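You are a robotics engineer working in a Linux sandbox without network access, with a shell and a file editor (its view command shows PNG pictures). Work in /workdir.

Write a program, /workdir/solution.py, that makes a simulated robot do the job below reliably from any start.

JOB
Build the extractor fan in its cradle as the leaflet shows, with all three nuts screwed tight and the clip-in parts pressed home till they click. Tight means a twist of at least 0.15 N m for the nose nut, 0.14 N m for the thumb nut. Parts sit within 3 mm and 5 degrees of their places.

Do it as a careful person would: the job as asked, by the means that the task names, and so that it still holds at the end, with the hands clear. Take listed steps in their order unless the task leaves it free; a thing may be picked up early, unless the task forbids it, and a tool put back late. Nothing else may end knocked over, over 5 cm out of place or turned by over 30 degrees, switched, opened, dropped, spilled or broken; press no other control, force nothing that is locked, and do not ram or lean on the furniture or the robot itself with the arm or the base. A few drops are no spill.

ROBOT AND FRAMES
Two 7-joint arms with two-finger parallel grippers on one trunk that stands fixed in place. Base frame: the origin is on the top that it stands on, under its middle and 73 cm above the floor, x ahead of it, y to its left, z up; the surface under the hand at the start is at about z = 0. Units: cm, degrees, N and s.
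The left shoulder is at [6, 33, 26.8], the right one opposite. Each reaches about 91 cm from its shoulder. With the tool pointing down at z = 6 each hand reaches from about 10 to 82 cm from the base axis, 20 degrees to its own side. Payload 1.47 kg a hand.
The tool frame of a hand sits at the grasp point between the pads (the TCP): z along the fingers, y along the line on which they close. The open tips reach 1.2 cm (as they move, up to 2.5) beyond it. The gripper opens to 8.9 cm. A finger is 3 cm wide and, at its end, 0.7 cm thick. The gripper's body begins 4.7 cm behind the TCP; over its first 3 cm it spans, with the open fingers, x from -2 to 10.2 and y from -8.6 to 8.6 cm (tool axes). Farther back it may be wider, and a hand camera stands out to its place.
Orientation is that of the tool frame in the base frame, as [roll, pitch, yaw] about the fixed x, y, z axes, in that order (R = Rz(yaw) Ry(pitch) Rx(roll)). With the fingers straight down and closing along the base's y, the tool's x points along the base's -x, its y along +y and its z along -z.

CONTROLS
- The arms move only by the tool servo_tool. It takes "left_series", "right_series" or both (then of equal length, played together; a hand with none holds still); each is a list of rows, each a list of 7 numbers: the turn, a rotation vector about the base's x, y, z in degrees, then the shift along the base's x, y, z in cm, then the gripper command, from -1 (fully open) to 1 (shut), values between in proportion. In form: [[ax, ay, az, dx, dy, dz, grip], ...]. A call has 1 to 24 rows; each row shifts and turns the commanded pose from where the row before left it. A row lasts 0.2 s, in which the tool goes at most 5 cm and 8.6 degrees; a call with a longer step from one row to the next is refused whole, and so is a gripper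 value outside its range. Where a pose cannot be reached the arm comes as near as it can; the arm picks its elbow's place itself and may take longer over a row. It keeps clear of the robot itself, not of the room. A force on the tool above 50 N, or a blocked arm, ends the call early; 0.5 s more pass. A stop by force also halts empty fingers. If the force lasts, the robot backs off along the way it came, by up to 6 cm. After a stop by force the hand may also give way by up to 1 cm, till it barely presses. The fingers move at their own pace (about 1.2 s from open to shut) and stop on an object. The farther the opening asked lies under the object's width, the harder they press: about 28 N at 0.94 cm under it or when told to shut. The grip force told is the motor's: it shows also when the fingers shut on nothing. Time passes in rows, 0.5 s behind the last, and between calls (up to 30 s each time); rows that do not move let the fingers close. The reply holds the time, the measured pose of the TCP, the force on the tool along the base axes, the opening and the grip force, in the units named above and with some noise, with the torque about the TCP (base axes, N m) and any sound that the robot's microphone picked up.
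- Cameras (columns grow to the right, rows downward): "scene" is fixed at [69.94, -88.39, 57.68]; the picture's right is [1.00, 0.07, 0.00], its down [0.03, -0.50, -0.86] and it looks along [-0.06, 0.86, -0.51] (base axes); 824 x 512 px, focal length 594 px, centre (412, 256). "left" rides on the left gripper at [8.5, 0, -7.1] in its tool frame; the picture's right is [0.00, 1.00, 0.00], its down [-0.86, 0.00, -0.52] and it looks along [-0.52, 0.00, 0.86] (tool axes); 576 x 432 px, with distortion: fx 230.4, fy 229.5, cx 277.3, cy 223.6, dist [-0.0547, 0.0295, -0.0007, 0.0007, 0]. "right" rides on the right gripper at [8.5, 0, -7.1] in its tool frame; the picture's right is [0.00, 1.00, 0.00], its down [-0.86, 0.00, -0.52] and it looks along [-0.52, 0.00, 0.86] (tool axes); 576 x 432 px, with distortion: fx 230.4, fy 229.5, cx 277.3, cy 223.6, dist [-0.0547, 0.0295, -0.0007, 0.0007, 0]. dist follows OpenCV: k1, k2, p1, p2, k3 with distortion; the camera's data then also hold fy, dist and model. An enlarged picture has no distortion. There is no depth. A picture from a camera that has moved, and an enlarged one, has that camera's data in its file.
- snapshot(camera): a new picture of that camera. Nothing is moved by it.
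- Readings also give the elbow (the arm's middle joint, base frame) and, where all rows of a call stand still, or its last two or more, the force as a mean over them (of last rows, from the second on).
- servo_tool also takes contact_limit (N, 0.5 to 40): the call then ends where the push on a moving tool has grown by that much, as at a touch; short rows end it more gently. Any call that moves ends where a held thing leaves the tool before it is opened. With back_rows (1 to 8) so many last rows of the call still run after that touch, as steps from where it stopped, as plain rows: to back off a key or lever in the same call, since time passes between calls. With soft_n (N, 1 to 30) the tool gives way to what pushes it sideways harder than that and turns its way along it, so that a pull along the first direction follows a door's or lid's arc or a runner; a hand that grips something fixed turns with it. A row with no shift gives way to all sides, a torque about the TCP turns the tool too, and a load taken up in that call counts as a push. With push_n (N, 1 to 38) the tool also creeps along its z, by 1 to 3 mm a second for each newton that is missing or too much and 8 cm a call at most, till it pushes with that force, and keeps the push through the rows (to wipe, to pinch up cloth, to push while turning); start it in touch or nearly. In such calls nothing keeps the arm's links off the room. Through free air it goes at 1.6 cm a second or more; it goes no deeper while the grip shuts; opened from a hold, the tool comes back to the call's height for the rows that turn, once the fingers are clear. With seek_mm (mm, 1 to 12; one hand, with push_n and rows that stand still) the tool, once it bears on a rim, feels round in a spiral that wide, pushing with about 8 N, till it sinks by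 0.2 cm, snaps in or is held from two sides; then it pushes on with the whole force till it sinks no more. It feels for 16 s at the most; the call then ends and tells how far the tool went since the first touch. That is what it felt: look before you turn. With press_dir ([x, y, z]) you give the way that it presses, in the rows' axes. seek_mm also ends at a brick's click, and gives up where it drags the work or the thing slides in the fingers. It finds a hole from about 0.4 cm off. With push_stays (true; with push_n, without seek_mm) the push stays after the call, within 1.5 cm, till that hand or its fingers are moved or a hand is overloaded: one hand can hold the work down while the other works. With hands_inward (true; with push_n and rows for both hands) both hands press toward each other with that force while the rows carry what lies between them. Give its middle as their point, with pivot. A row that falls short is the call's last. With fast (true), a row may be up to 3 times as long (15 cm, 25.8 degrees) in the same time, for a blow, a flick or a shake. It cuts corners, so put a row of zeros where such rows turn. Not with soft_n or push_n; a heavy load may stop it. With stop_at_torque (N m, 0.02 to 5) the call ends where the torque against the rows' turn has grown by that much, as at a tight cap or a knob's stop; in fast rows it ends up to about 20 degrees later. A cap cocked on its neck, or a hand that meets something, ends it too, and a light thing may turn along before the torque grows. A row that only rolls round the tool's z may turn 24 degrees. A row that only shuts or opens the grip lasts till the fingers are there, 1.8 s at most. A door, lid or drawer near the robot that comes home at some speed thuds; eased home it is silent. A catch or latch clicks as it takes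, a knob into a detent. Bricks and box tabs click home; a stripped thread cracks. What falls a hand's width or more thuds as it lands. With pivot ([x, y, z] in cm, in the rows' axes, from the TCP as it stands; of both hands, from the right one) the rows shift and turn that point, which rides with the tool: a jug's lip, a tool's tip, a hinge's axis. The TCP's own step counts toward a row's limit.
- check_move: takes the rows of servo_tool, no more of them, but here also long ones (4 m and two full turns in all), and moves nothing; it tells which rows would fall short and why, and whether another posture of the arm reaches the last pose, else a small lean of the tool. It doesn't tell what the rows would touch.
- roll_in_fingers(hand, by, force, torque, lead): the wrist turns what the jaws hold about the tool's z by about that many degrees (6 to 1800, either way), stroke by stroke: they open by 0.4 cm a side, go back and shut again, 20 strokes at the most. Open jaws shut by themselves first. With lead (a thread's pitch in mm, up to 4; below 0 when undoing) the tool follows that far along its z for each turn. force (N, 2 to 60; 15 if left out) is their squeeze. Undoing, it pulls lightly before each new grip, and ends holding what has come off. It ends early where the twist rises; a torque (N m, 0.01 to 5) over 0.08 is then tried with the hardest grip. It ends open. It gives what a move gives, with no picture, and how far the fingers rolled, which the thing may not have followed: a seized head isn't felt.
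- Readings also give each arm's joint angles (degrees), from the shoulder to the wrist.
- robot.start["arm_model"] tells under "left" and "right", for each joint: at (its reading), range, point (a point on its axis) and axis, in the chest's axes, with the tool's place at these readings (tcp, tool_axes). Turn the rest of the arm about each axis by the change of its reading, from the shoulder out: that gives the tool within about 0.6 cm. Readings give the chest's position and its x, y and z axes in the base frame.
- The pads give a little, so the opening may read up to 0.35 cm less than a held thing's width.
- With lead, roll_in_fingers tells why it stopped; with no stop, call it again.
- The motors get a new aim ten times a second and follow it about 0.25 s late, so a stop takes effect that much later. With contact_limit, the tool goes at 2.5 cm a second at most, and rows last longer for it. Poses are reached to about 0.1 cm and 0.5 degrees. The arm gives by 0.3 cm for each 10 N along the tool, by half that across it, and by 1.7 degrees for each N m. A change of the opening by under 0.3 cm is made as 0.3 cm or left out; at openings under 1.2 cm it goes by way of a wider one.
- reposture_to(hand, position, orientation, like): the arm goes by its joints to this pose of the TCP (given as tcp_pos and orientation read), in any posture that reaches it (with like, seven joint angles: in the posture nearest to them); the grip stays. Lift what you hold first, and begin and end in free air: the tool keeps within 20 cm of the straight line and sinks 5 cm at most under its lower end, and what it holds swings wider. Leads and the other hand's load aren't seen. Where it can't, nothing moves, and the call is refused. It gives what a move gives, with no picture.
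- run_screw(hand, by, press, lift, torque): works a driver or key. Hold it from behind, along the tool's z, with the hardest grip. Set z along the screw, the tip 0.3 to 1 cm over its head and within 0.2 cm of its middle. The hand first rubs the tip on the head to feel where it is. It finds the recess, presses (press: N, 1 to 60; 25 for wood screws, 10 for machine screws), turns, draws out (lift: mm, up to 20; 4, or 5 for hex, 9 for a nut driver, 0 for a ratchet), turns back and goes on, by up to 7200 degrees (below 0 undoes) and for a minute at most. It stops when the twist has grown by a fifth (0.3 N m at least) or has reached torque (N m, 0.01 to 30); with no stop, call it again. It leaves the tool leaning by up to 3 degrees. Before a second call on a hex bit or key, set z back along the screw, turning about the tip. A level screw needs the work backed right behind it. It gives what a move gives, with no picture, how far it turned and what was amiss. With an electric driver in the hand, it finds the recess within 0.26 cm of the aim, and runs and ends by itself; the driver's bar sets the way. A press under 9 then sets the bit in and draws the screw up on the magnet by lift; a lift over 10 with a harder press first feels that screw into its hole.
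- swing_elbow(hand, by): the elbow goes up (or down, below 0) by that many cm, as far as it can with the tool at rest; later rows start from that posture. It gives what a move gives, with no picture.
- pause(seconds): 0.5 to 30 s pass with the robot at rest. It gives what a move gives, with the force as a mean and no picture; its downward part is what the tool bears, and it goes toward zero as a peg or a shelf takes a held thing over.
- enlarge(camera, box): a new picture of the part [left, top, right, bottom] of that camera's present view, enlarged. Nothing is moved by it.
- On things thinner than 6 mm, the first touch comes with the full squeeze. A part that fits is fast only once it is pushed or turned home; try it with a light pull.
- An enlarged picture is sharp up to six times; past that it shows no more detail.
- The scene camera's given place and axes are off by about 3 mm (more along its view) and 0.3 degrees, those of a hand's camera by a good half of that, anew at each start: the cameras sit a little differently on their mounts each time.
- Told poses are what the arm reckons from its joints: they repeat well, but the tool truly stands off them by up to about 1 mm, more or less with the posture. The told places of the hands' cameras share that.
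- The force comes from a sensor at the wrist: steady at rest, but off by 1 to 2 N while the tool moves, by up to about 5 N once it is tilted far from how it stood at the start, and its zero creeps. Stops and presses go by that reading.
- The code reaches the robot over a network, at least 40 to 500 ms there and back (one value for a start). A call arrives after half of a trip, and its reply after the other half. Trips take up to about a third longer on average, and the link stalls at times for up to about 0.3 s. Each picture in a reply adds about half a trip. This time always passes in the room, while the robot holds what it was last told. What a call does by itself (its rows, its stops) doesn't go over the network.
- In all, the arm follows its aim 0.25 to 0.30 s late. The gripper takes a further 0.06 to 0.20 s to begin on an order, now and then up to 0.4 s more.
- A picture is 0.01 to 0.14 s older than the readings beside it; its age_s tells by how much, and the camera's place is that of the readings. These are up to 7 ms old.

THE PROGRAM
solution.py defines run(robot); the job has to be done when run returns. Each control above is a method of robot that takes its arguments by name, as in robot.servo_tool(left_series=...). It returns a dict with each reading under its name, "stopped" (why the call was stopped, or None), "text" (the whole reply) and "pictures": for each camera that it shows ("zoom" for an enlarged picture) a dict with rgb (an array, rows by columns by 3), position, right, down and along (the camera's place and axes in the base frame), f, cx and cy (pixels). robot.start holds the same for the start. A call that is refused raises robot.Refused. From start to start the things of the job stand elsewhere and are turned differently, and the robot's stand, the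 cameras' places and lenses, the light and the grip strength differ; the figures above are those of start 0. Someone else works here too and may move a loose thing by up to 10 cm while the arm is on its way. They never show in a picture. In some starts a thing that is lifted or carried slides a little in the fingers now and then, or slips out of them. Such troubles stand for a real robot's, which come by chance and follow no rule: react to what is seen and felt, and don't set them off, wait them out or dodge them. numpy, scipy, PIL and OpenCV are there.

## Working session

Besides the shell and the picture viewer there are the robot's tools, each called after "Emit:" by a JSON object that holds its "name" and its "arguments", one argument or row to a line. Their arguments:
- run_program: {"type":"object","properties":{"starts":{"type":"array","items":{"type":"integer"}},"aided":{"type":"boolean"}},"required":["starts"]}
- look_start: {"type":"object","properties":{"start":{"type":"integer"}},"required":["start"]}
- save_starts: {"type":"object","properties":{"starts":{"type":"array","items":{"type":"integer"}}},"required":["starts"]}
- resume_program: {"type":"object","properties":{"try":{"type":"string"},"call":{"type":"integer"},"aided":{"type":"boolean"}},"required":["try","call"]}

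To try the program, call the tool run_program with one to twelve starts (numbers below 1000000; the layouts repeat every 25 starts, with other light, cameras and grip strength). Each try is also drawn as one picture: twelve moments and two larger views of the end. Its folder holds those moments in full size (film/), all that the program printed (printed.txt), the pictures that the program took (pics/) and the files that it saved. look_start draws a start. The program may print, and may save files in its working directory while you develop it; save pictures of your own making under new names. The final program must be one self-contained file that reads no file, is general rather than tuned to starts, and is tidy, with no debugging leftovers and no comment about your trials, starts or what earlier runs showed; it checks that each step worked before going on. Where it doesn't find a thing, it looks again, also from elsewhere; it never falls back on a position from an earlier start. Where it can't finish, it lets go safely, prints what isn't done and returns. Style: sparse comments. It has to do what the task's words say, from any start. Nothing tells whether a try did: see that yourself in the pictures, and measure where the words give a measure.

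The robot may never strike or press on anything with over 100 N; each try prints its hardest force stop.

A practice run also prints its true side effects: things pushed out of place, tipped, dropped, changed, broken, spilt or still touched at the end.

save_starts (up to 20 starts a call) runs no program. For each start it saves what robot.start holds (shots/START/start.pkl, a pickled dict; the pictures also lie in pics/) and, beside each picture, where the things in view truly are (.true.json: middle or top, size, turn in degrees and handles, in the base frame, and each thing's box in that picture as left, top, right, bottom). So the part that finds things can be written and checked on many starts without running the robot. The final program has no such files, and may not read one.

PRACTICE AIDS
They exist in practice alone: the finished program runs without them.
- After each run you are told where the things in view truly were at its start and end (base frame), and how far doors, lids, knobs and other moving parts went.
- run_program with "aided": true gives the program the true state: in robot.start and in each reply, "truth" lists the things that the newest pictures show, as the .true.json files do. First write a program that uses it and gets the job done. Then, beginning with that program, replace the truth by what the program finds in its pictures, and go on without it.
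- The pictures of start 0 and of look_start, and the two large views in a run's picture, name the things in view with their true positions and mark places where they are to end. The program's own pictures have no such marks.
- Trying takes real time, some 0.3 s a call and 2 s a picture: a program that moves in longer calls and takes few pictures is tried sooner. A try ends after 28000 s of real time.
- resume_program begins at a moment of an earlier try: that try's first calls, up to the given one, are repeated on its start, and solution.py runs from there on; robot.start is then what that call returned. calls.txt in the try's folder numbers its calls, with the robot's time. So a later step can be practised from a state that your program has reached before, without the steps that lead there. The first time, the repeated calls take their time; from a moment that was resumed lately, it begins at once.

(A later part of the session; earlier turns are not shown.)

```bash
cd /workdir; ls runs; nproc; free -g; ls dev
```

```text
002_start0
003_start0
004_start0
005_start0
006_start0
007_start0
008_start0
009_start0
010_start0
011_start0
012_start0
013_start0
014_start1
014_start10
015_start0
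015_start1
015_start10
015_start11
015_start2
015_start3
015_start4
015_start5
015_start6
015_start7
015_start8
015_start9
016_start10
017_start0
018_start1
018_start10
018_start11
018_start2
018_start3
018_start4
018_start5
018_start6
018_start7
018_start8
018_start9
019_start3
020_start3
021_start3
022_start3
2
               total        used        free      shared  buff/cache   available
Mem:               3           0           3           0           0           3
Swap:              0           0           0
arm.py
base0.py
cal.pkl
cfg.json
dims1.pkl
dims1.py
dims2.py
dims3.py
dims4.py
e1.py
e10.py
e11.py
e2.py
e3.py
e4.py
e5.py
e6.py
e7.py
e8.py
e9.py
fitdim.py
geo.py
kin.py
ld.py
mont.py
ph.py
poses0.pkl
poses1.pkl
poses10.pkl
poses11.pkl
poses2.pkl
poses3.pkl
poses4.pkl
poses5.pkl
poses6.pkl
poses7.pkl
poses8.pkl
poses9.pkl
sub.py
t1.py
t2.py
t3.py
t4.py
t5.py
t6.py
tools.py
v0.py
v1.py
v2.py
v3.py
```

```bash
cd /workdir && cat runs/020_start3/log.txt | cut -c1-170 | head -120; cat runs/022_start3/log.txt | cut -c1-170 | grep -v stroke | head -220
```

```text
found front frame 0.97 [ 47.54 -26.83   1.21] [-0.   0.1 -2. ]
found wiring cover 0.93 [ 62.25 -29.53   1.25] [-0. -0.  0.]
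found slat 0.88 [44.31 27.44  1.2 ] [ 0.  -0.  -0.1]
found slat 0.93 [53.31 27.46  1.15] [ 0.   0.  -0.1]
found slat 0.91 [48.81 27.46  1.17] [ 0.   0.  -0.1]
found slat 0.9 [62.32 27.45  1.18] [ 0.  -0.  -0.1]
found slat 0.9 [57.82 27.46  1.17] [ 0.  -0.  -0.1]
found impeller 0.8 [41.89 14.09  1.24] [-0.  -0.  39.7]
found hood 0.87 [54.8  15.97  1.18] [-0.  0. 90.]
found nose nut 0.79 [68.72 26.46  1.18] [ 0.   0.  -0.2]
found motor 0.9 [68.5  18.76  1.17] [ 0. -0. -8.]
found thumb nut 0.83 [63.3  17.16  1.19] [-0.   0.  -0.2]
found thumb nut 0.8 [63.29 11.97  1.2 ] [-0.  -0.   0.1]
found terminal block 0.81 [ 41.93 -45.03   1.99] [ 90.   0. 153.]
found capacitor 0.76 [ 35.41 -36.18   0.89] [90.   0.  -9.1]
found timer module 0.89 [ 28.06 -34.37   0.6 ] [90.  0. 67.]
found pilot lens 0.8 [ 68.76 -31.31   1.21] [ 0.   0.  -3.7]
== step 0 motor call 39 t=78
t=78 motor left slack 0.6 lean 0 -> None
  confirm motor 0.86 [68.54 18.8   1.18] [-0.  -0.  -7.7] [0.04 0.04 0.02]
  took motor left 3.6 3.6
  hold 0.81 [0.01 0.09 0.  ] [ 0.  -0.1  0.1] | free 0.85 [0.02 0.1  0.01] [ 0.2 -0.5  0. ]
  base 0.94 [ 0.04 -0.01 -0.  ] [ 0.04  0.03 -0.1 ]
  lowered 0.01 of 1.4 [-0.01  0.02] [-0.8  0.5 -0.1]
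  pushed 8 [55.29 -7.45  5.97] [-0.2  0.4 -2.1] clicks 0
  verify 0.78 [ 0.01 -0.02  0.  ] [ 0.   0.4 -0.2]
== step 1 hood call 64 t=131
t=131 hood right slack 0.6 lean 0 -> None
  confirm hood 0.91 [54.83 15.93  1.18] [-0.  -0.  90.1] [ 0.03 -0.04 -0.  ]
  took hood right 4.4 4.4
  hold 0.84 [ 0.06 -0.06 -0.02] [-0.  -0.5 -0.1] | free 0.86 [ 0.07 -0.08 -0.03] [ 0.3 -0.5  0.5]
  base 0.91 [ 0.01  0.03 -0.01] [ 0.01 -0.02  0.12]
  lowered 0.16 of 1.4 [ 0.02 -0.  ] [-0.2  0.   1.4]
  pushed 22 [55.2  -7.56  6.2 ] [-1.2 -0.3  2.3] clicks 0
    ['heard: snap']
  pushed 40 [55.48 -7.34  7.77] [-11.7  -4.4  29. ] clicks 1
    stopped: servo_tool stopped in row 2 (right hand): the held thing left the tool; the commanded pose is now the measured one
  verify 0.92 [0.03 0.   0.06] [-0.1 -0.5 -0.4]
== step 2 impeller call 95 t=187
t=187 impeller left slack 0.6 lean 0 -> None
  confirm impeller 0.86 [41.95 14.07  1.2 ] [ 0.   0.  39.9] [ 0.07 -0.02 -0.04]
  took impeller left 3.4 3.3
  hold 0.83 [0.06 0.1  0.01] [-0.1 -0.3 -0.2] | free 0.84 [0.06 0.11 0.01] [-0.1 -0.2 -0. ]
  base 0.94 [ 0.03 -0.02 -0.01] [ 0.02 -0.07 -0.04]
  lowered 0.01 of 3.8 [ 0.07 -0.04] [-0.9  0.9  2.5]
  pushed 8 [55.38 -7.49  9.67] [ 0.2 -0.1  0.7] clicks 1
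  verify 0.82 [ 0.08 -0.03  0.1 ] [ 0.2  0.  -0.6]
== step 3 nose nut call 122 t=230
t=230 nose nut left slack 0.6 lean 0 -> None
  confirm nose nut 0.69 [68.71 26.41  1.18] [-0.   0.  -0.1] [-0.01 -0.04 -0.  ]
  took nose nut left 2.76 2.74
  hold 0.68 [0.1  0.06 0.02] [ 0.  -0.1 -0. ] | free 0.75 [-0.08  0.08  0.26] [-0.3 -5.7  0. ]
  base 0.91 [ 0.05 -0.02 -0.01] [ 0.   -0.02 -0.08]
  lowered 0.58 of 1.0 [0.1  0.04] [ 0.6  0.  -0.2]
  stroke 6 [-0.08  0.13  0.55] [0.5 0.  2.2] [0.06 0.06 0.03]
  stroke 10 [-0.04  0.01  0.52] [ 0.7  2.1 -0.2] [0.06 0.07 0.02]
  stroke 10 [-0.09  0.02  0.4 ] [-0.5 -0.2 -0.2] [0.1  0.11 0.03]
  stroke 10 [-0.04  0.07  0.34] [0.3 2.9 1.6] [0.19 0.07 0.03]
  stroke 10 [-0.03 -0.03  0.26] [0.  2.9 2.2] [0.06 0.06 0.02]
  stroke 10 [-0.11  0.04  0.22] [0.  0.1 2.4] [0.   0.01 0.  ]
  stroke 10 [-0.06  0.06  0.17] [0.2 0.5 2.3] [0.   0.05 0.  ]
  stroke 10 [-0.1   0.03  0.1 ] [0.  1.7 2.3] [-0.02  0.12  0.02]
  stroke 10 [-0.07  0.06 -0.  ] [0.  2.5 2. ] [ 0.21  0.13 -0.01]
  stroke 10 [-0.1   0.04 -0.13] [ 0.6  0.3 -0.4] [ 0.07 -0.1   0.  ]
  stroke 11 [-0.08  0.03 -0.13] [0.3 1.6 1.7] [-0.04  0.03 -0.01]
  stroke 10 [ 0.15  0.11 -0.18] [ 0.7  1.2 -0.7] [ 0.1   0.05 -0.08]
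    stopped: roll_in_fingers the twist at the wrist rose to the torque asked for
  roll the twist at the wrist rose to the torque asked for , 54.9]
chest position: [-0.0, -0.0, 26.81]
chest axes: [[1.0, 0.0, 0.0], [0.0, 1.0, 0.0], [0.0, 0.0, 1.0]]
fingers rolled: 10.0
strokes: 2
stopped: the twist at the wrist rose to the torque asked for [ 0.15  0.06 -0.2 ]
  verify 0.71 [ 0.01 -0.04  0.1 ] [-0.7  1.8 -0. ]
== step 4 timer module call 235 t=406
== step 4 timer module call 236 t=408
refused [ 25.19 -34.11  17.44] [-177.5   24.8 -178.9]
  confirm timer module 0.92 [ 28.02 -34.32   0.58] [90.   0.  66.8] [-0.04  0.05 -0.02]
  top -2
t=423 timer module left slack 0.6 lean 5 -> [43.01 10.45  1.78] [  90.    -0.  -143.2]
  confirm timer module 0.89 [ 30.36 -35.32   0.58] [  90.    -0.  -113.3] [ 0.04 -0.01  0.  ]
  top 0
  took timer module left 2.48 2.5
  hold 0.76 [ 0.09 -0.04  0.  ] [-0.   0.   0.2] | slid 0.89 [-0.02 -0.05  0.15] [-0.2 -1.6  0.3]
  down [-0.04 -0.05  0.  ]
  confirm timer module 0.92 [43.06 10.48  1.78] [  90.     0.  -143.1] [ 0.09  0.08 -0.  ]
  top 0
t=456 timer module right slack 0.6 lean 55 -> [47.27 11.46  1.18] [ 0.   0.  96.9]
  confirm timer module 0.87 [43.08 10.43  1.78] [  90.     0.  -143.5] [ 0.02 -0.05  0.  ]
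  top 1
  took timer module right 3.6 3.6
  hold 0.89 [-0.06 -0.05  0.  ] [ 0.   0.2 -0.1] | slid 0.75 [ 0.03 -0.   -0.12] [ 0.1  1.3 -0. ]
  down [ 0.1  -0.02  0.05]
  confirm timer module 0.9 [47.35 11.52  1.18] [-0.  -0.  96.9] [-0.02  0.08 -0.  ]
  top 0
t=489 timer module left slack 0.6 lean 0 -> None
  confirm timer module 0.89 [47.37 11.54  1.18] [ 0.  -0.  95.8] [0.03 0.02 0.  ]
  top 1
  took timer module left 1.2 1.2
  hold 0.88 [0.12 0.13 0.  ] [ 0.3  0.  -0.5] | slid 0.89 [0.   0.14 0.13] [ 1.1  0.1 -0.7]
  base 0.94 [-0.04  0.01 -0.01] [ 0.01 -0.01 -0.2 ]
  lowered 0.78 of 0.8 [ 0.07 -0.05]
  pushed 10 [44.88 -3.15 11.59] [0.7 0.  0.1]
  firmer 0.77 [ 0.1  -0.13]
  hold 0.91 [-0.02 -0.08  0.  ] [ 0.1  0.1 -0.5] | slid 0.76 [-0.   -0.08  0.39] [-1.4 -1.1 -0.5]
  base 0.87 [-0.01 -0.   -0.02] [ 0.02 -0.04 -0.23]
  lowered 0.55 of 0.8 [-0.02  0.02]
  pushed 10 [44.71 -3.03 11.38] [-0.2  0.3  0.8]
  firmer 0.53 [-0.02  0.02]
  hold 0.87 [0.09 0.06 0.  ] [ 0.   0.  -0.2] | slid 0.84 [0.   0.05 0.39] [-0.   5.6 -0.1]
  base 0.85 [-0.05  0.01 -0.02] [ 0.04 -0.07 -0.23]
  lowered 0.82 of 0.8 [-0.04 -0.06]
  pushed 10 [44.7  -3.   11.38] [-0.3 -0.9  1.2]
  firmer 0.73 [-0.06 -0.05]
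  sought 0.47 [-0.02 -0.06]
    ['heard: snap']
  pushed 22 [44.74 -3.01 10.76] [-0.7  1.   0.6]
  verify 0.9 [ 0.02  0.   -0.03] [-0.8  0.4 -1.4]
== step 5 capacitor call 324 t=570
  confirm capacitor 0.92 [ 35.41 -36.15   0.95] [90.   0.  -9.5] [0.   0.03 0.05]
  top 2
t=578 capacitor right slack 0.6 lean 0 -> [ 52.49 -45.31   2.09] [90.   0.  -9.5]
  confirm capacitor 0.8 [ 35.4  -36.16   0.88] [90.   0.  -9.6] [-0.01 -0.01 -0.06]
  top 1
  took capacitor right 2.48 2.5
  hold 0.79 [ 0.03 -0.06 -0.  ] [-0. -0. -0.] | slid 0.85 [-0.   -0.08  0.04] [ 0.2  0.3 -0. ]
  down [ 0.04 -0.07  0.01]
  confirm capacitor 0.84 [ 52.53 -45.36   2.08] [90.   0.  -9.4] [ 0.    0.03 -0.  ]
  top 1
t=605 capacitor right slack 0.6 lean 55 -> [ 52.29 -46.54   1.18] [  0.    0.  -69.4]
  confirm capacitor 0.92 [ 52.56 -45.33   2.09] [90.   0.  -9.5] [0.02 0.02 0.  ]
  top 1
  took capacitor right 1.76 1.8
  hold 0.88 [-0.15 -0.07 -0.  ] [ 0.1 -0.1 -0.1] | slid 0.83 [-0.08 -0.06 -0.07] [ 0.6 -0.2  0. ]
  down [-0.01  0.02 -0.01]
  confirm capacitor 0.91 [ 52.32 -46.55   1.18] [ -0.    0.  -69.4] [ 0.05 -0.03 -0.  ]
  top 1
t=632 capacitor right slack 0.6 lean 0 -> None
  confirm capacitor 0.93 [ 52.45 -46.52   1.18] [ -0.    0.  -69.4] [0.13 0.04 0.  ]
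  top 1
  took capacitor right 1.76 1.8
  hold 0.9 [ 0.09 -0.05  0.  ] [-0.1  0.1  0. ] | slid 0.91 [ 0.   -0.05  0.09] [-0.6  0.4  0. ]
  base 0.91 [-0.02  0.03  0.01] [ 0.04 -0.05 -0.1 ]
  lowered 0.64 of 0.8 [0.03 0.03]
  pushed 10 [44.7  -7.54 11.39] [-0.1 -1.   1.5]
  firmer 0.53 [0.02 0.03]
  hold 0.85 [ 0.12 -0.02  0.  ] [ 0.  -0.2  0. ] | slid 0.91 [ 0.   -0.02  0.11] [-0.3 -0.9 -0. ]
  base 0.78 [0.02 0.07 0.01] [ 0.04 -0.08 -0.22]
  lowered 0.72 of 0.8 [0.02 0.05]
  pushed 10 [44.62 -7.58 11.37] [1.2 0.  1.6]
  firmer 0.62 [0.01 0.03]
  hold 0.82 [0.02 0.02 0.  ] [-0.  0.  0.] | slid 0.83 [-0.    0.03  0.02] [-0.3 -0.1  0. ]
  base 0.81 [-0.05  0.03  0.  ] [ 0.04 -0.09 -0.17]
  lowered 0.74 of 0.8 [0.04 0.03]
  pushed 10 [44.59 -7.62 11.4 ] [ 1.3 -0.1  1.6]
  firmer 0.68 [0.07 0.02]
  sought 0.47 [0.03 0.01]
    ['heard: snap']
  pushed 22 [44.59 -7.62 10.76] [ 0.6 -0.7  1.4]
  verify 0.89 [ 0.   -0.02 -0.02] [ 0.6 -0.3  0. ]
== step 6 terminal block call 406 t=704
  confirm terminal block 0.9 [ 41.96 -45.04   2.01] [ 90.    0.  153.7] [ 0.03 -0.    0.02]
  top 2
t=710 terminal block right slack 0.6 lean 0 -> [ 46.19 -44.61   1.98] [90.  -0.  93.7]
  confirm terminal block 0.93 [ 41.97 -45.05   1.98] [ 90.   -0.  153.4] [ 0.01 -0.01 -0.03]
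  top 0
  took terminal block right 0.0 2.2
TROUBLE the terminal block is not between the jaws
found terminal block 0.87 [ 46.97 -48.87   1.99] [ 90.    0.  155.5]
  confirm terminal block 0.89 [ 47.01 -48.87   2.02] [ 90.    0.  156.3] [0.04 0.   0.03]
  top 2
t=735 terminal block right slack 0.6 lean 0 -> [ 47.19 -45.66   1.98] [90.  -0.  96.3]
  confirm terminal block 0.93 [ 46.99 -48.84   1.98] [ 90.   -0.  155.8] [-0.01  0.03 -0.04]
  top 0
  took terminal block right 2.2 2.2
  hold 0.78 [-0.04 -0.01  0.  ] [-0.  0. -0.] | slid 0.82 [-0.   -0.04 -0.03] [-0.4  0.3  0.4]
  down [ 0.01 -0.01  0.01]
  confirm terminal block 0.92 [ 47.24 -45.67   1.98] [90.   0.  96.7] [ 0.04  0.   -0.  ]
  top 0
t=756 terminal block right slack 0.6 lean 35 -> [ 53.29 -45.54   1.18] [  0.    0.  156.7]
  confirm terminal block 0.9 [ 47.16 -45.68   1.97] [90.  -0.  96.5] [-0.08 -0.   -0.01]
  top 1
  took terminal block right 3.0 3.0
  hold 0.77 [ 0.1  -0.01  0.  ] [ 0.1  0.  -0.2] | slid 0.78 [ 0.1  -0.05  0.04] [ 0.3 -1.  -0.1]
  down [0.05 0.02 0.07]
  confirm terminal block 0.9 [ 53.36 -45.51   1.18] [  0.   -0.  156.8] [ 0.01  0.   -0.  ]
  top 1
t=782 terminal block right slack 0.6 lean 0 -> None
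  confirm terminal block 0.94 [ 53.37 -45.54   1.18] [ -0.   -0.  156.9] [ 0.01 -0.03  0.  ]
  top 1
  took terminal block right 1.6 1.6
  hold 0.84 [-0.01  0.02  0.  ] [ 0.1 -0.  -0.2] | slid 0.86 [-0.    0.02 -0.02] [ 0.4  0.6 -0.4]
  base 0.96 [-0.06 -0.03 -0.01] [ 0.   -0.02  0.09]
  lowered 0.13 of 0.8 [ 0.02 -0.03]
  pushed 22 [ 44.66 -12.08  10.92] [0.9 0.3 1.1]
  verify 0.91 [-0.   -0.    0.06] [ 1.2 -0.3  0.1]
    ['heard: snap']
  pushed 40 [ 44.72 -12.13  11.92] [-15.   -8.   38.6]
  verify 0.9 [ 0.03  0.   -0.06] [ 0.6 -0.1  0.2]
== step 7 wiring cover call 487 t=829
t=829 wiring cover right slack 0.6 lean 0 -> None
  confirm wiring cover 0.95 [ 62.25 -29.54   1.19] [-0.  -0.   0.1] [-0.01 -0.02 -0.05]
  took wiring cover right 4.63 4.7
  hold 0.89 [-0.03 -0.03 -0.  ] [-0.  -0.  -0.1] | slid 0.84 [-0.   -0.03 -0.04] [-0.   0.1 -0.1]
  base 0.9 [-0.03 -0.03  0.01] [0.02 0.03 0.19]
  lowered 0.13 of 1.0 [ 0.   -0.02]
    ['heard: snap']
  pushed 22 [44.64 -7.58 10.56] [-0.3 -0.1  1.7]
  verify 0.87 [0.   0.03 0.01] [-0.1  0.1 -0.1]
== step 8 front frame call 507 t=863
t=863 front frame right slack 0.6 lean 0 -> None
  confirm front frame 0.97 [ 47.62 -26.82   1.17] [ 0.  0. -2.] [ 0.08  0.   -0.04]
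  took front frame right 1.81 1.8
  hold 0.93 [0.06 0.01 0.  ] [0.  0.1 0. ] | slid 0.93 [ 0.04 -0.    0.08] [ 0.3 -0.   0. ]
  base 0.97 [-0.   -0.02 -0.03] [ 0.01 -0.01  0.07]
  lowered 0.0 of 5.4 [0.1  0.05]
  pushed 8 [62.46 -7.6  11.22] [-0.1  0.1  1.1]
  verify 0.89 [0.07 0.04 0.  ] [-0.   0.1 -0. ]
== step 9 thumb nut call 533 t=908
t=908 thumb nut left slack 0.6 lean 0 -> None
  confirm thumb nut 0.77 [63.33 11.94  1.18] [-0.  -0.   0.1] [ 0.04 -0.04 -0.02]
  took thumb nut left 2.09 2.04
  hold 0.67 [-0.01  0.05 -0.  ] [-0.  0.  0.] | slid 0.65 [0.   0.04 0.01] [-0.2  1.7  0. ]
  base 0.86 [ 0.   -0.02 -0.01] [ 0.01 -0.01  0.16]
  lowered 1.17 of 1.0 [0.09 0.02]
  hold 0.7 [-0.1  0.  -0. ] [-0.1  0.   0. ] | slid 0.73 [ 0.    0.02 -0.15] [ 0.1  0.7 -0. ]
  base 0.0 [ 0.   -0.02 -0.01] [ 0.01 -0.01  0.16]
  lowered 0.99 of 1.0 [0.02 0.05]
  hold 0.68 [-0.06 -0.   -0.  ] [-0.1  0.   0. ] | slid 0.71 [-0.    0.01 -0.1 ] [ 0.1  1.5 -0. ]
  base 0.0 [ 0.   -0.02 -0.01] [ 0.01 -0.01  0.16]
  lowered 0.95 of 1.0 [ 0.04 -0.06]
    stopped: servo_tool stopped in row 2 (left hand): it sank and bears again, or is held from two sides; the commanded pose is now the measured one
  sought 0.2 [-0.19  0.17]
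    stopped: roll_in_fingers the twist at the wrist rose to the torque asked for
  roll [-0.07  0.23 -0.48]
  verify 0.8 [-0.07 -0.    0.  ] [-0.1 -0.2 -0. ]
== step 10 thumb nut call 656 t=1100
t=1100 thumb nut left slack 0.6 lean 0 -> [48.27 12.46  1.18] [ 0.   0.  -0.2]
  confirm thumb nut 0.8 [63.34 17.11  1.18] [-0.  -0.  -0.2] [ 0.04 -0.05 -0.  ]
  took thumb nut left 2.09 2.04
  hold 0.63 [-0.07  0.06 -0.  ] [-0.  0. -0.] | slid 0.71 [ 0.    0.07 -0.09] [ 0.   1.3 -0. ]
  down [-0.02  0.03 -0.01]
  confirm thumb nut 0.76 [48.32 12.46  1.18] [-0.  -0.  -0.2] [ 0.07 -0.03 -0.  ]
t=1121 thumb nut right slack 0.6 lean 0 -> None
  confirm thumb nut 0.78 [48.28 12.48  1.18] [-0.  -0.  -0.2] [-0.04  0.02 -0.  ]
  took thumb nut right 2.09 2.04
  hold 0.73 [-0.11 -0.06 -0.  ] [ 0.   0.1 -0. ] | slid 0.77 [ 0.   -0.07 -0.11] [-0.1  0.8 -0. ]
  base 0.85 [-0.03 -0.01 -0.02] [-0.02 -0.02 -0.23]
  lowered 0.46 of 1.0 [0.02 0.02]
    stopped: roll_in_fingers the twist at the wrist rose to the torque asked for
  roll [-0.09  0.02 -0.23]
  verify 0.81 [ 0.    0.01 -0.05] [-0.  -0.1  0. ]
== step 11 pilot lens call 778 t=1319
t=1319 pilot lens right slack 0.6 lean 0 -> None
  confirm pilot lens 0.85 [ 68.76 -31.32   1.18] [ 0.   0.  -3.7] [ 0.   -0.01 -0.02]
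  took pilot lens right 1.6 1.6
  hold 0.84 [-0.01 -0.01  0.  ] [ 0.1 -0.1 -0. ] | slid 0.84 [-0.   -0.01 -0.01] [ 0.4 -0.4 -0. ]
  base 0.86 [0.03 0.   0.03] [-0.02 -0.   -0.18]
  lowered 0.05 of 0.45 [-0.06 -0.05]
    ['heard: snap']
  pushed 22 [44.6  -7.68 13.28] [ 0.7 -0.6 -2.2]
  verify 0.85 [-0.01  0.01  0.07] [-0.4  0.3 -0. ]
== step 12 slat call 803 t=1353
t=1353 slat left slack 0.6 lean 0 -> None
  confirm slat 0.94 [44.37 27.47  1.18] [ 0.  -0.  -0.1] [ 0.06  0.03 -0.02]
  took slat left 0.88 0.9
```

```bash
cd /workdir && ls runs/022_start3 | head -80; head -30 runs/022_start3/calls.txt; ls -la --time-style=full-iso runs/022_start3/*.pkl runs/020_start3/*.pkl; ls -ld --time-style=full-iso runs/018* runs/015*
```

```text
calls.txt
ck04.pkl
ck05.pkl
ck06.pkl
ck07.pkl
ck08.pkl
ck09.pkl
ck10.pkl
ck11.pkl
ck12.pkl
film
film.png
k001_hold_module.jpg
k002_hold_module.jpg
k003_hold_module.jpg
k004_base_housing.jpg
k005_hold_module.jpg
k006_base_housing.jpg
k007_hold_module.jpg
k008_base_housing.jpg
k009_verify_module.jpg
k010_hold_capacitor.jpg
k011_hold_capacitor.jpg
k012_hold_capacitor.jpg
k013_base_housing.jpg
k014_hold_capacitor.jpg
k015_base_housing.jpg
k016_hold_capacitor.jpg
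k017_base_housing.jpg
k018_verify_capacitor.jpg
k019_hold_block.jpg
k020_hold_block.jpg
k021_hold_block.jpg
k022_base_housing.jpg
k023_verify_block.jpg
k024_verify_block.jpg
k025_hold_cover.jpg
k026_base_housing.jpg
k027_verify_cover.jpg
k028_hold_frame.jpg
k029_base_housing.jpg
k030_verify_frame.jpg
k031_hold_nut.jpg
k032_base_housing.jpg
k033_hold_nut.jpg
k034_base_housing.jpg
k035_hold_nut.jpg
k036_base_housing.jpg
k037_verify_nut.jpg
k038_hold_nut.jpg
k039_hold_nut.jpg
k040_base_housing.jpg
k041_verify_nut.jpg
k042_hold_lens.jpg
k043_base_cover.jpg
k044_verify_lens.jpg
log.txt
pics
printed.txt
solution.py
1 4.7 s reposture_to
2 6.8 s reposture_to
3 7.0 s enlarge
4 10.4 s reposture_to
5 10.6 s enlarge
6 13.4 s reposture_to
7 13.7 s enlarge
8 18.8 s reposture_to
9 21.0 s reposture_to
10 21.2 s enlarge
11 24.5 s reposture_to
12 24.7 s enlarge
13 27.5 s reposture_to
14 27.7 s enlarge
15 30.9 s reposture_to
16 31.1 s enlarge
17 34.9 s reposture_to
18 35.0 s enlarge
19 38.9 s reposture_to
20 39.1 s enlarge
21 42.7 s reposture_to
22 42.8 s enlarge
23 45.9 s reposture_to
24 46.1 s enlarge
25 50.5 s reposture_to
26 50.8 s enlarge
27 55.5 s reposture_to
28 55.7 s enlarge
29 60.5 s reposture_to
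30 60.7 s enlarge
-rw-r--r-- 1 agent agent 2768105 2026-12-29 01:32:11.993348019 +0000 runs/020_start3/ck00.pkl
-rw-r--r-- 1 agent agent 2768105 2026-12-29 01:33:08.174322166 +0000 runs/020_start3/ck01.pkl
-rw-r--r-- 1 agent agent 2768105 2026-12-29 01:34:42.257798797 +0000 runs/020_start3/ck02.pkl
-rw-r--r-- 1 agent agent 2768105 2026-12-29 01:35:42.482636933 +0000 runs/020_start3/ck03.pkl
-rw-r--r-- 1 agent agent 2768105 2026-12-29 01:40:03.230715874 +0000 runs/020_start3/ck04.pkl
-rw-r--r-- 1 agent agent 2768105 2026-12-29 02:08:44.255691426 +0000 runs/022_start3/ck04.pkl
-rw-r--r-- 1 agent agent 2768143 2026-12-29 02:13:21.592140473 +0000 runs/022_start3/ck05.pkl
-rw-r--r-- 1 agent agent 2768140 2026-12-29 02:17:51.807765876 +0000 runs/022_start3/ck06.pkl
-rw-r--r-- 1 agent agent 2768140 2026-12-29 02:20:46.442442723 +0000 runs/022_start3/ck07.pkl
-rw-r--r-- 1 agent agent 2768140 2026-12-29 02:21:38.646832414 +0000 runs/022_start3/ck08.pkl
-rw-r--r-- 1 agent agent 2768140 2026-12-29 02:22:50.410447952 +0000 runs/022_start3/ck09.pkl
-rw-r--r-- 1 agent agent 2768140 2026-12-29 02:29:52.834686094 +0000 runs/022_start3/ck10.pkl
-rw-r--r-- 1 agent agent 2768140 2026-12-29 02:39:11.112360025 +0000 runs/022_start3/ck11.pkl
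-rw-r--r-- 1 agent agent 2768140 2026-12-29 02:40:14.882141597 +0000 runs/022_start3/ck12.pkl
drwxr-xr-x 4 agent agent 4096 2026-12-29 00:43:37.862196884 +0000 runs/015_start0
drwxr-xr-x 4 agent agent 4096 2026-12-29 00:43:14.570195901 +0000 runs/015_start1
drwxr-xr-x 4 agent agent 4096 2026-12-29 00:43:14.338195891 +0000 runs/015_start10
drwxr-xr-x 4 agent agent 4096 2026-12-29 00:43:40.046196976 +0000 runs/015_start11
drwxr-xr-x 4 agent agent 4096 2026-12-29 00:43:01.750195360 +0000 runs/015_start2
drwxr-xr-x 4 agent agent 4096 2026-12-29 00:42:55.210720995 +0000 runs/015_start3
drwxr-xr-x 4 agent agent 4096 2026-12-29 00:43:46.350197242 +0000 runs/015_start4
drwxr-xr-x 4 agent agent 4096 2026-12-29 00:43:19.410196105 +0000 runs/015_start5
drwxr-xr-x 4 agent agent 4096 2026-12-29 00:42:57.346195175 +0000 runs/015_start6
drwxr-xr-x 4 agent agent 4096 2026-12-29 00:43:34.430196739 +0000 runs/015_start7
drwxr-xr-x 4 agent agent 4096 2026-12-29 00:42:53.166194998 +0000 runs/015_start8
drwxr-xr-x 4 agent agent 4096 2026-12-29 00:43:13.834195870 +0000 runs/015_start9
drwxr-xr-x 4 agent agent 4096 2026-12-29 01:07:23.810257028 +0000 runs/018_start1
drwxr-xr-x 4 agent agent 4096 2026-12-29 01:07:02.010256108 +0000 runs/018_start10
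drwxr-xr-x 4 agent agent 4096 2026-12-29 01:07:06.434256295 +0000 runs/018_start11
drwxr-xr-x 4 agent agent 4096 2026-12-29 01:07:21.526256931 +0000 runs/018_start2
drwxr-xr-x 4 agent agent 4096 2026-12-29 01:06:55.954255853 +0000 runs/018_start3
drwxr-xr-x 4 agent agent 4096 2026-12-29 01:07:21.486256930 +0000 runs/018_start4
drwxr-xr-x 4 agent agent 4096 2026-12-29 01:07:30.122257294 +0000 runs/018_start5
drwxr-xr-x 4 agent agent 4096 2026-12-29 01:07:26.098257124 +0000 runs/018_start6
drwxr-xr-x 4 agent agent 4096 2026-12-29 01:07:08.970256402 +0000 runs/018_start7
drwxr-xr-x 4 agent agent 4096 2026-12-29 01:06:58.478255959 +0000 runs/018_start8
drwxr-xr-x 4 agent agent 4096 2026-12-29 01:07:28.138257210 +0000 runs/018_start9
```

```bash
cd /workdir && for d in runs/018_start*; do echo $d $(stat -c '%w | %y' $d/log.pkl 2>/dev/null) $(ls -t --time-style=full-iso -l $d/pics | sed -n '2p;$p' | awk '{print $7}' | cut -c1-8 | tr '\n' ' ') $(tail -1 $d/calls.txt) ; done; for d in runs/018_start*; do stat -c '%n %w' $d; done; ps aux | head -20
```

```text
runs/018_start1 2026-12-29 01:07:08.910256399 +0000 | 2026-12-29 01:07:08.914256399 +0000 00:00:00 00:00:00 39 82.0 s enlarge
runs/018_start10 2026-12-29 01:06:48.066255520 +0000 | 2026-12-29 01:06:48.082255521 +0000 00:00:00 00:00:00 39 75.0 s enlarge
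runs/018_start11 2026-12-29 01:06:59.450256000 +0000 | 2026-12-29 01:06:59.454256000 +0000 00:00:00 00:00:00 39 93.4 s enlarge
runs/018_start2 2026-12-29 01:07:14.534256636 +0000 | 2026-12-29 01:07:14.538786437 +0000 00:00:00 00:00:00 39 90.9 s enlarge
runs/018_start3 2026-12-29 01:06:49.206255568 +0000 | 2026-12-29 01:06:49.210255568 +0000 00:00:00 00:00:00 39 81.3 s enlarge
runs/018_start4 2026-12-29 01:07:06.798256310 +0000 | 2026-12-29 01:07:06.802256310 +0000 00:00:00 00:00:00 39 81.0 s enlarge
runs/018_start5 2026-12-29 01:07:15.902256694 +0000 | 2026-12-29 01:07:15.906256694 +0000 00:00:00 00:00:00 39 72.9 s enlarge
runs/018_start6 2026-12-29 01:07:19.342256839 +0000 | 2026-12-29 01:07:19.346256839 +0000 00:00:00 00:00:00 39 84.6 s enlarge
runs/018_start7 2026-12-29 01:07:01.850256101 +0000 | 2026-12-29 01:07:01.854256102 +0000 00:00:00 00:00:00 39 74.7 s enlarge
runs/018_start8 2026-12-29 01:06:51.710255674 +0000 | 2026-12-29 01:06:51.714255674 +0000 00:00:00 00:00:00 39 77.6 s enlarge
runs/018_start9 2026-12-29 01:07:21.454256928 +0000 | 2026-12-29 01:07:21.458256928 +0000 00:00:00 00:00:00 39 82.1 s enlarge
runs/018_start1 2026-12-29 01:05:50.014253072 +0000
runs/018_start10 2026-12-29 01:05:34.294252408 +0000
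runs/018_start11 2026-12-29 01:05:33.482252374 +0000
runs/018_start2 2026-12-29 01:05:49.334253043 +0000
runs/018_start3 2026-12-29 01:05:32.722252342 +0000
runs/018_start4 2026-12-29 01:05:49.906253067 +0000
runs/018_start5 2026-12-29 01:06:06.546253769 +0000
runs/018_start6 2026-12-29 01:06:03.746253651 +0000
runs/018_start7 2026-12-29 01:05:47.974252985 +0000
runs/018_start8 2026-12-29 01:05:34.426252414 +0000
runs/018_start9 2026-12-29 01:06:06.186253754 +0000
USER       PID %CPU %MEM    VSZ   RSS TTY      STAT START   TIME COMMAND
root         1  0.2  0.3  65340 13088 ?        S<Ll Dec28   0:26 /process_api --firecracker-init --addr 0.0.0.0:2024 --max-ws-buffer-size 32768 --block-local-connections --log-vsock-port 5002 --control-vsock-port 5001 --listen-vsock-port 2024 --tcp-readiness-only --auth-required
root         2  0.0  0.0      0     0 ?        S    Dec28   0:00 [kthreadd]
root         3  0.0  0.0      0     0 ?        S    Dec28   0:00 [pool_workqueue_release]
root         4  0.0  0.0      0     0 ?        I<   Dec28   0:00 [kworker/R-rcu_gp]
root         5  0.0  0.0      0     0 ?        I<   Dec28   0:00 [kworker/R-sync_wq]
root         6  0.0  0.0      0     0 ?        I<   Dec28   0:00 [kworker/R-kvfree_rcu_reclaim]
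root         7  0.0  0.0      0     0 ?        I<   Dec28   0:00 [kworker/R-slub_flushwq]
root         8  0.0  0.0      0     0 ?        I<   Dec28   0:00 [kworker/R-netns]
root        10  0.0  0.0      0     0 ?        I<   Dec28   0:00 [kworker/0:0H-kblockd]
root        13  0.0  0.0      0     0 ?        I<   Dec28   0:00 [kworker/R-mm_percpu_wq]
root        14  0.0  0.0      0     0 ?        S    Dec28   0:00 [ksoftirqd/0]
root        15  0.0  0.0      0     0 ?        I    Dec28   0:00 [rcu_preempt]
root        16  0.0  0.0      0     0 ?        S    Dec28   0:00 [rcu_exp_par_gp_kthread_worker/0]
root        17  0.0  0.0      0     0 ?        S    Dec28   0:00 [rcu_exp_gp_kthread_worker]
root        18  0.0  0.0      0     0 ?        S    Dec28   0:00 [migration/0]
root        19  0.0  0.0      0     0 ?        I<   Dec28   0:00 [kworker/R-vmap_drain]
root        20  0.0  0.0      0     0 ?        I<   Dec28   0:00 [kworker/R-vmap_drain_helpers]
root        21  0.0  0.0      0     0 ?        S    Dec28   0:00 [cpuhp/0]
root        22  0.0  0.0      0     0 ?        S    Dec28   0:00 [cpuhp/1]
```

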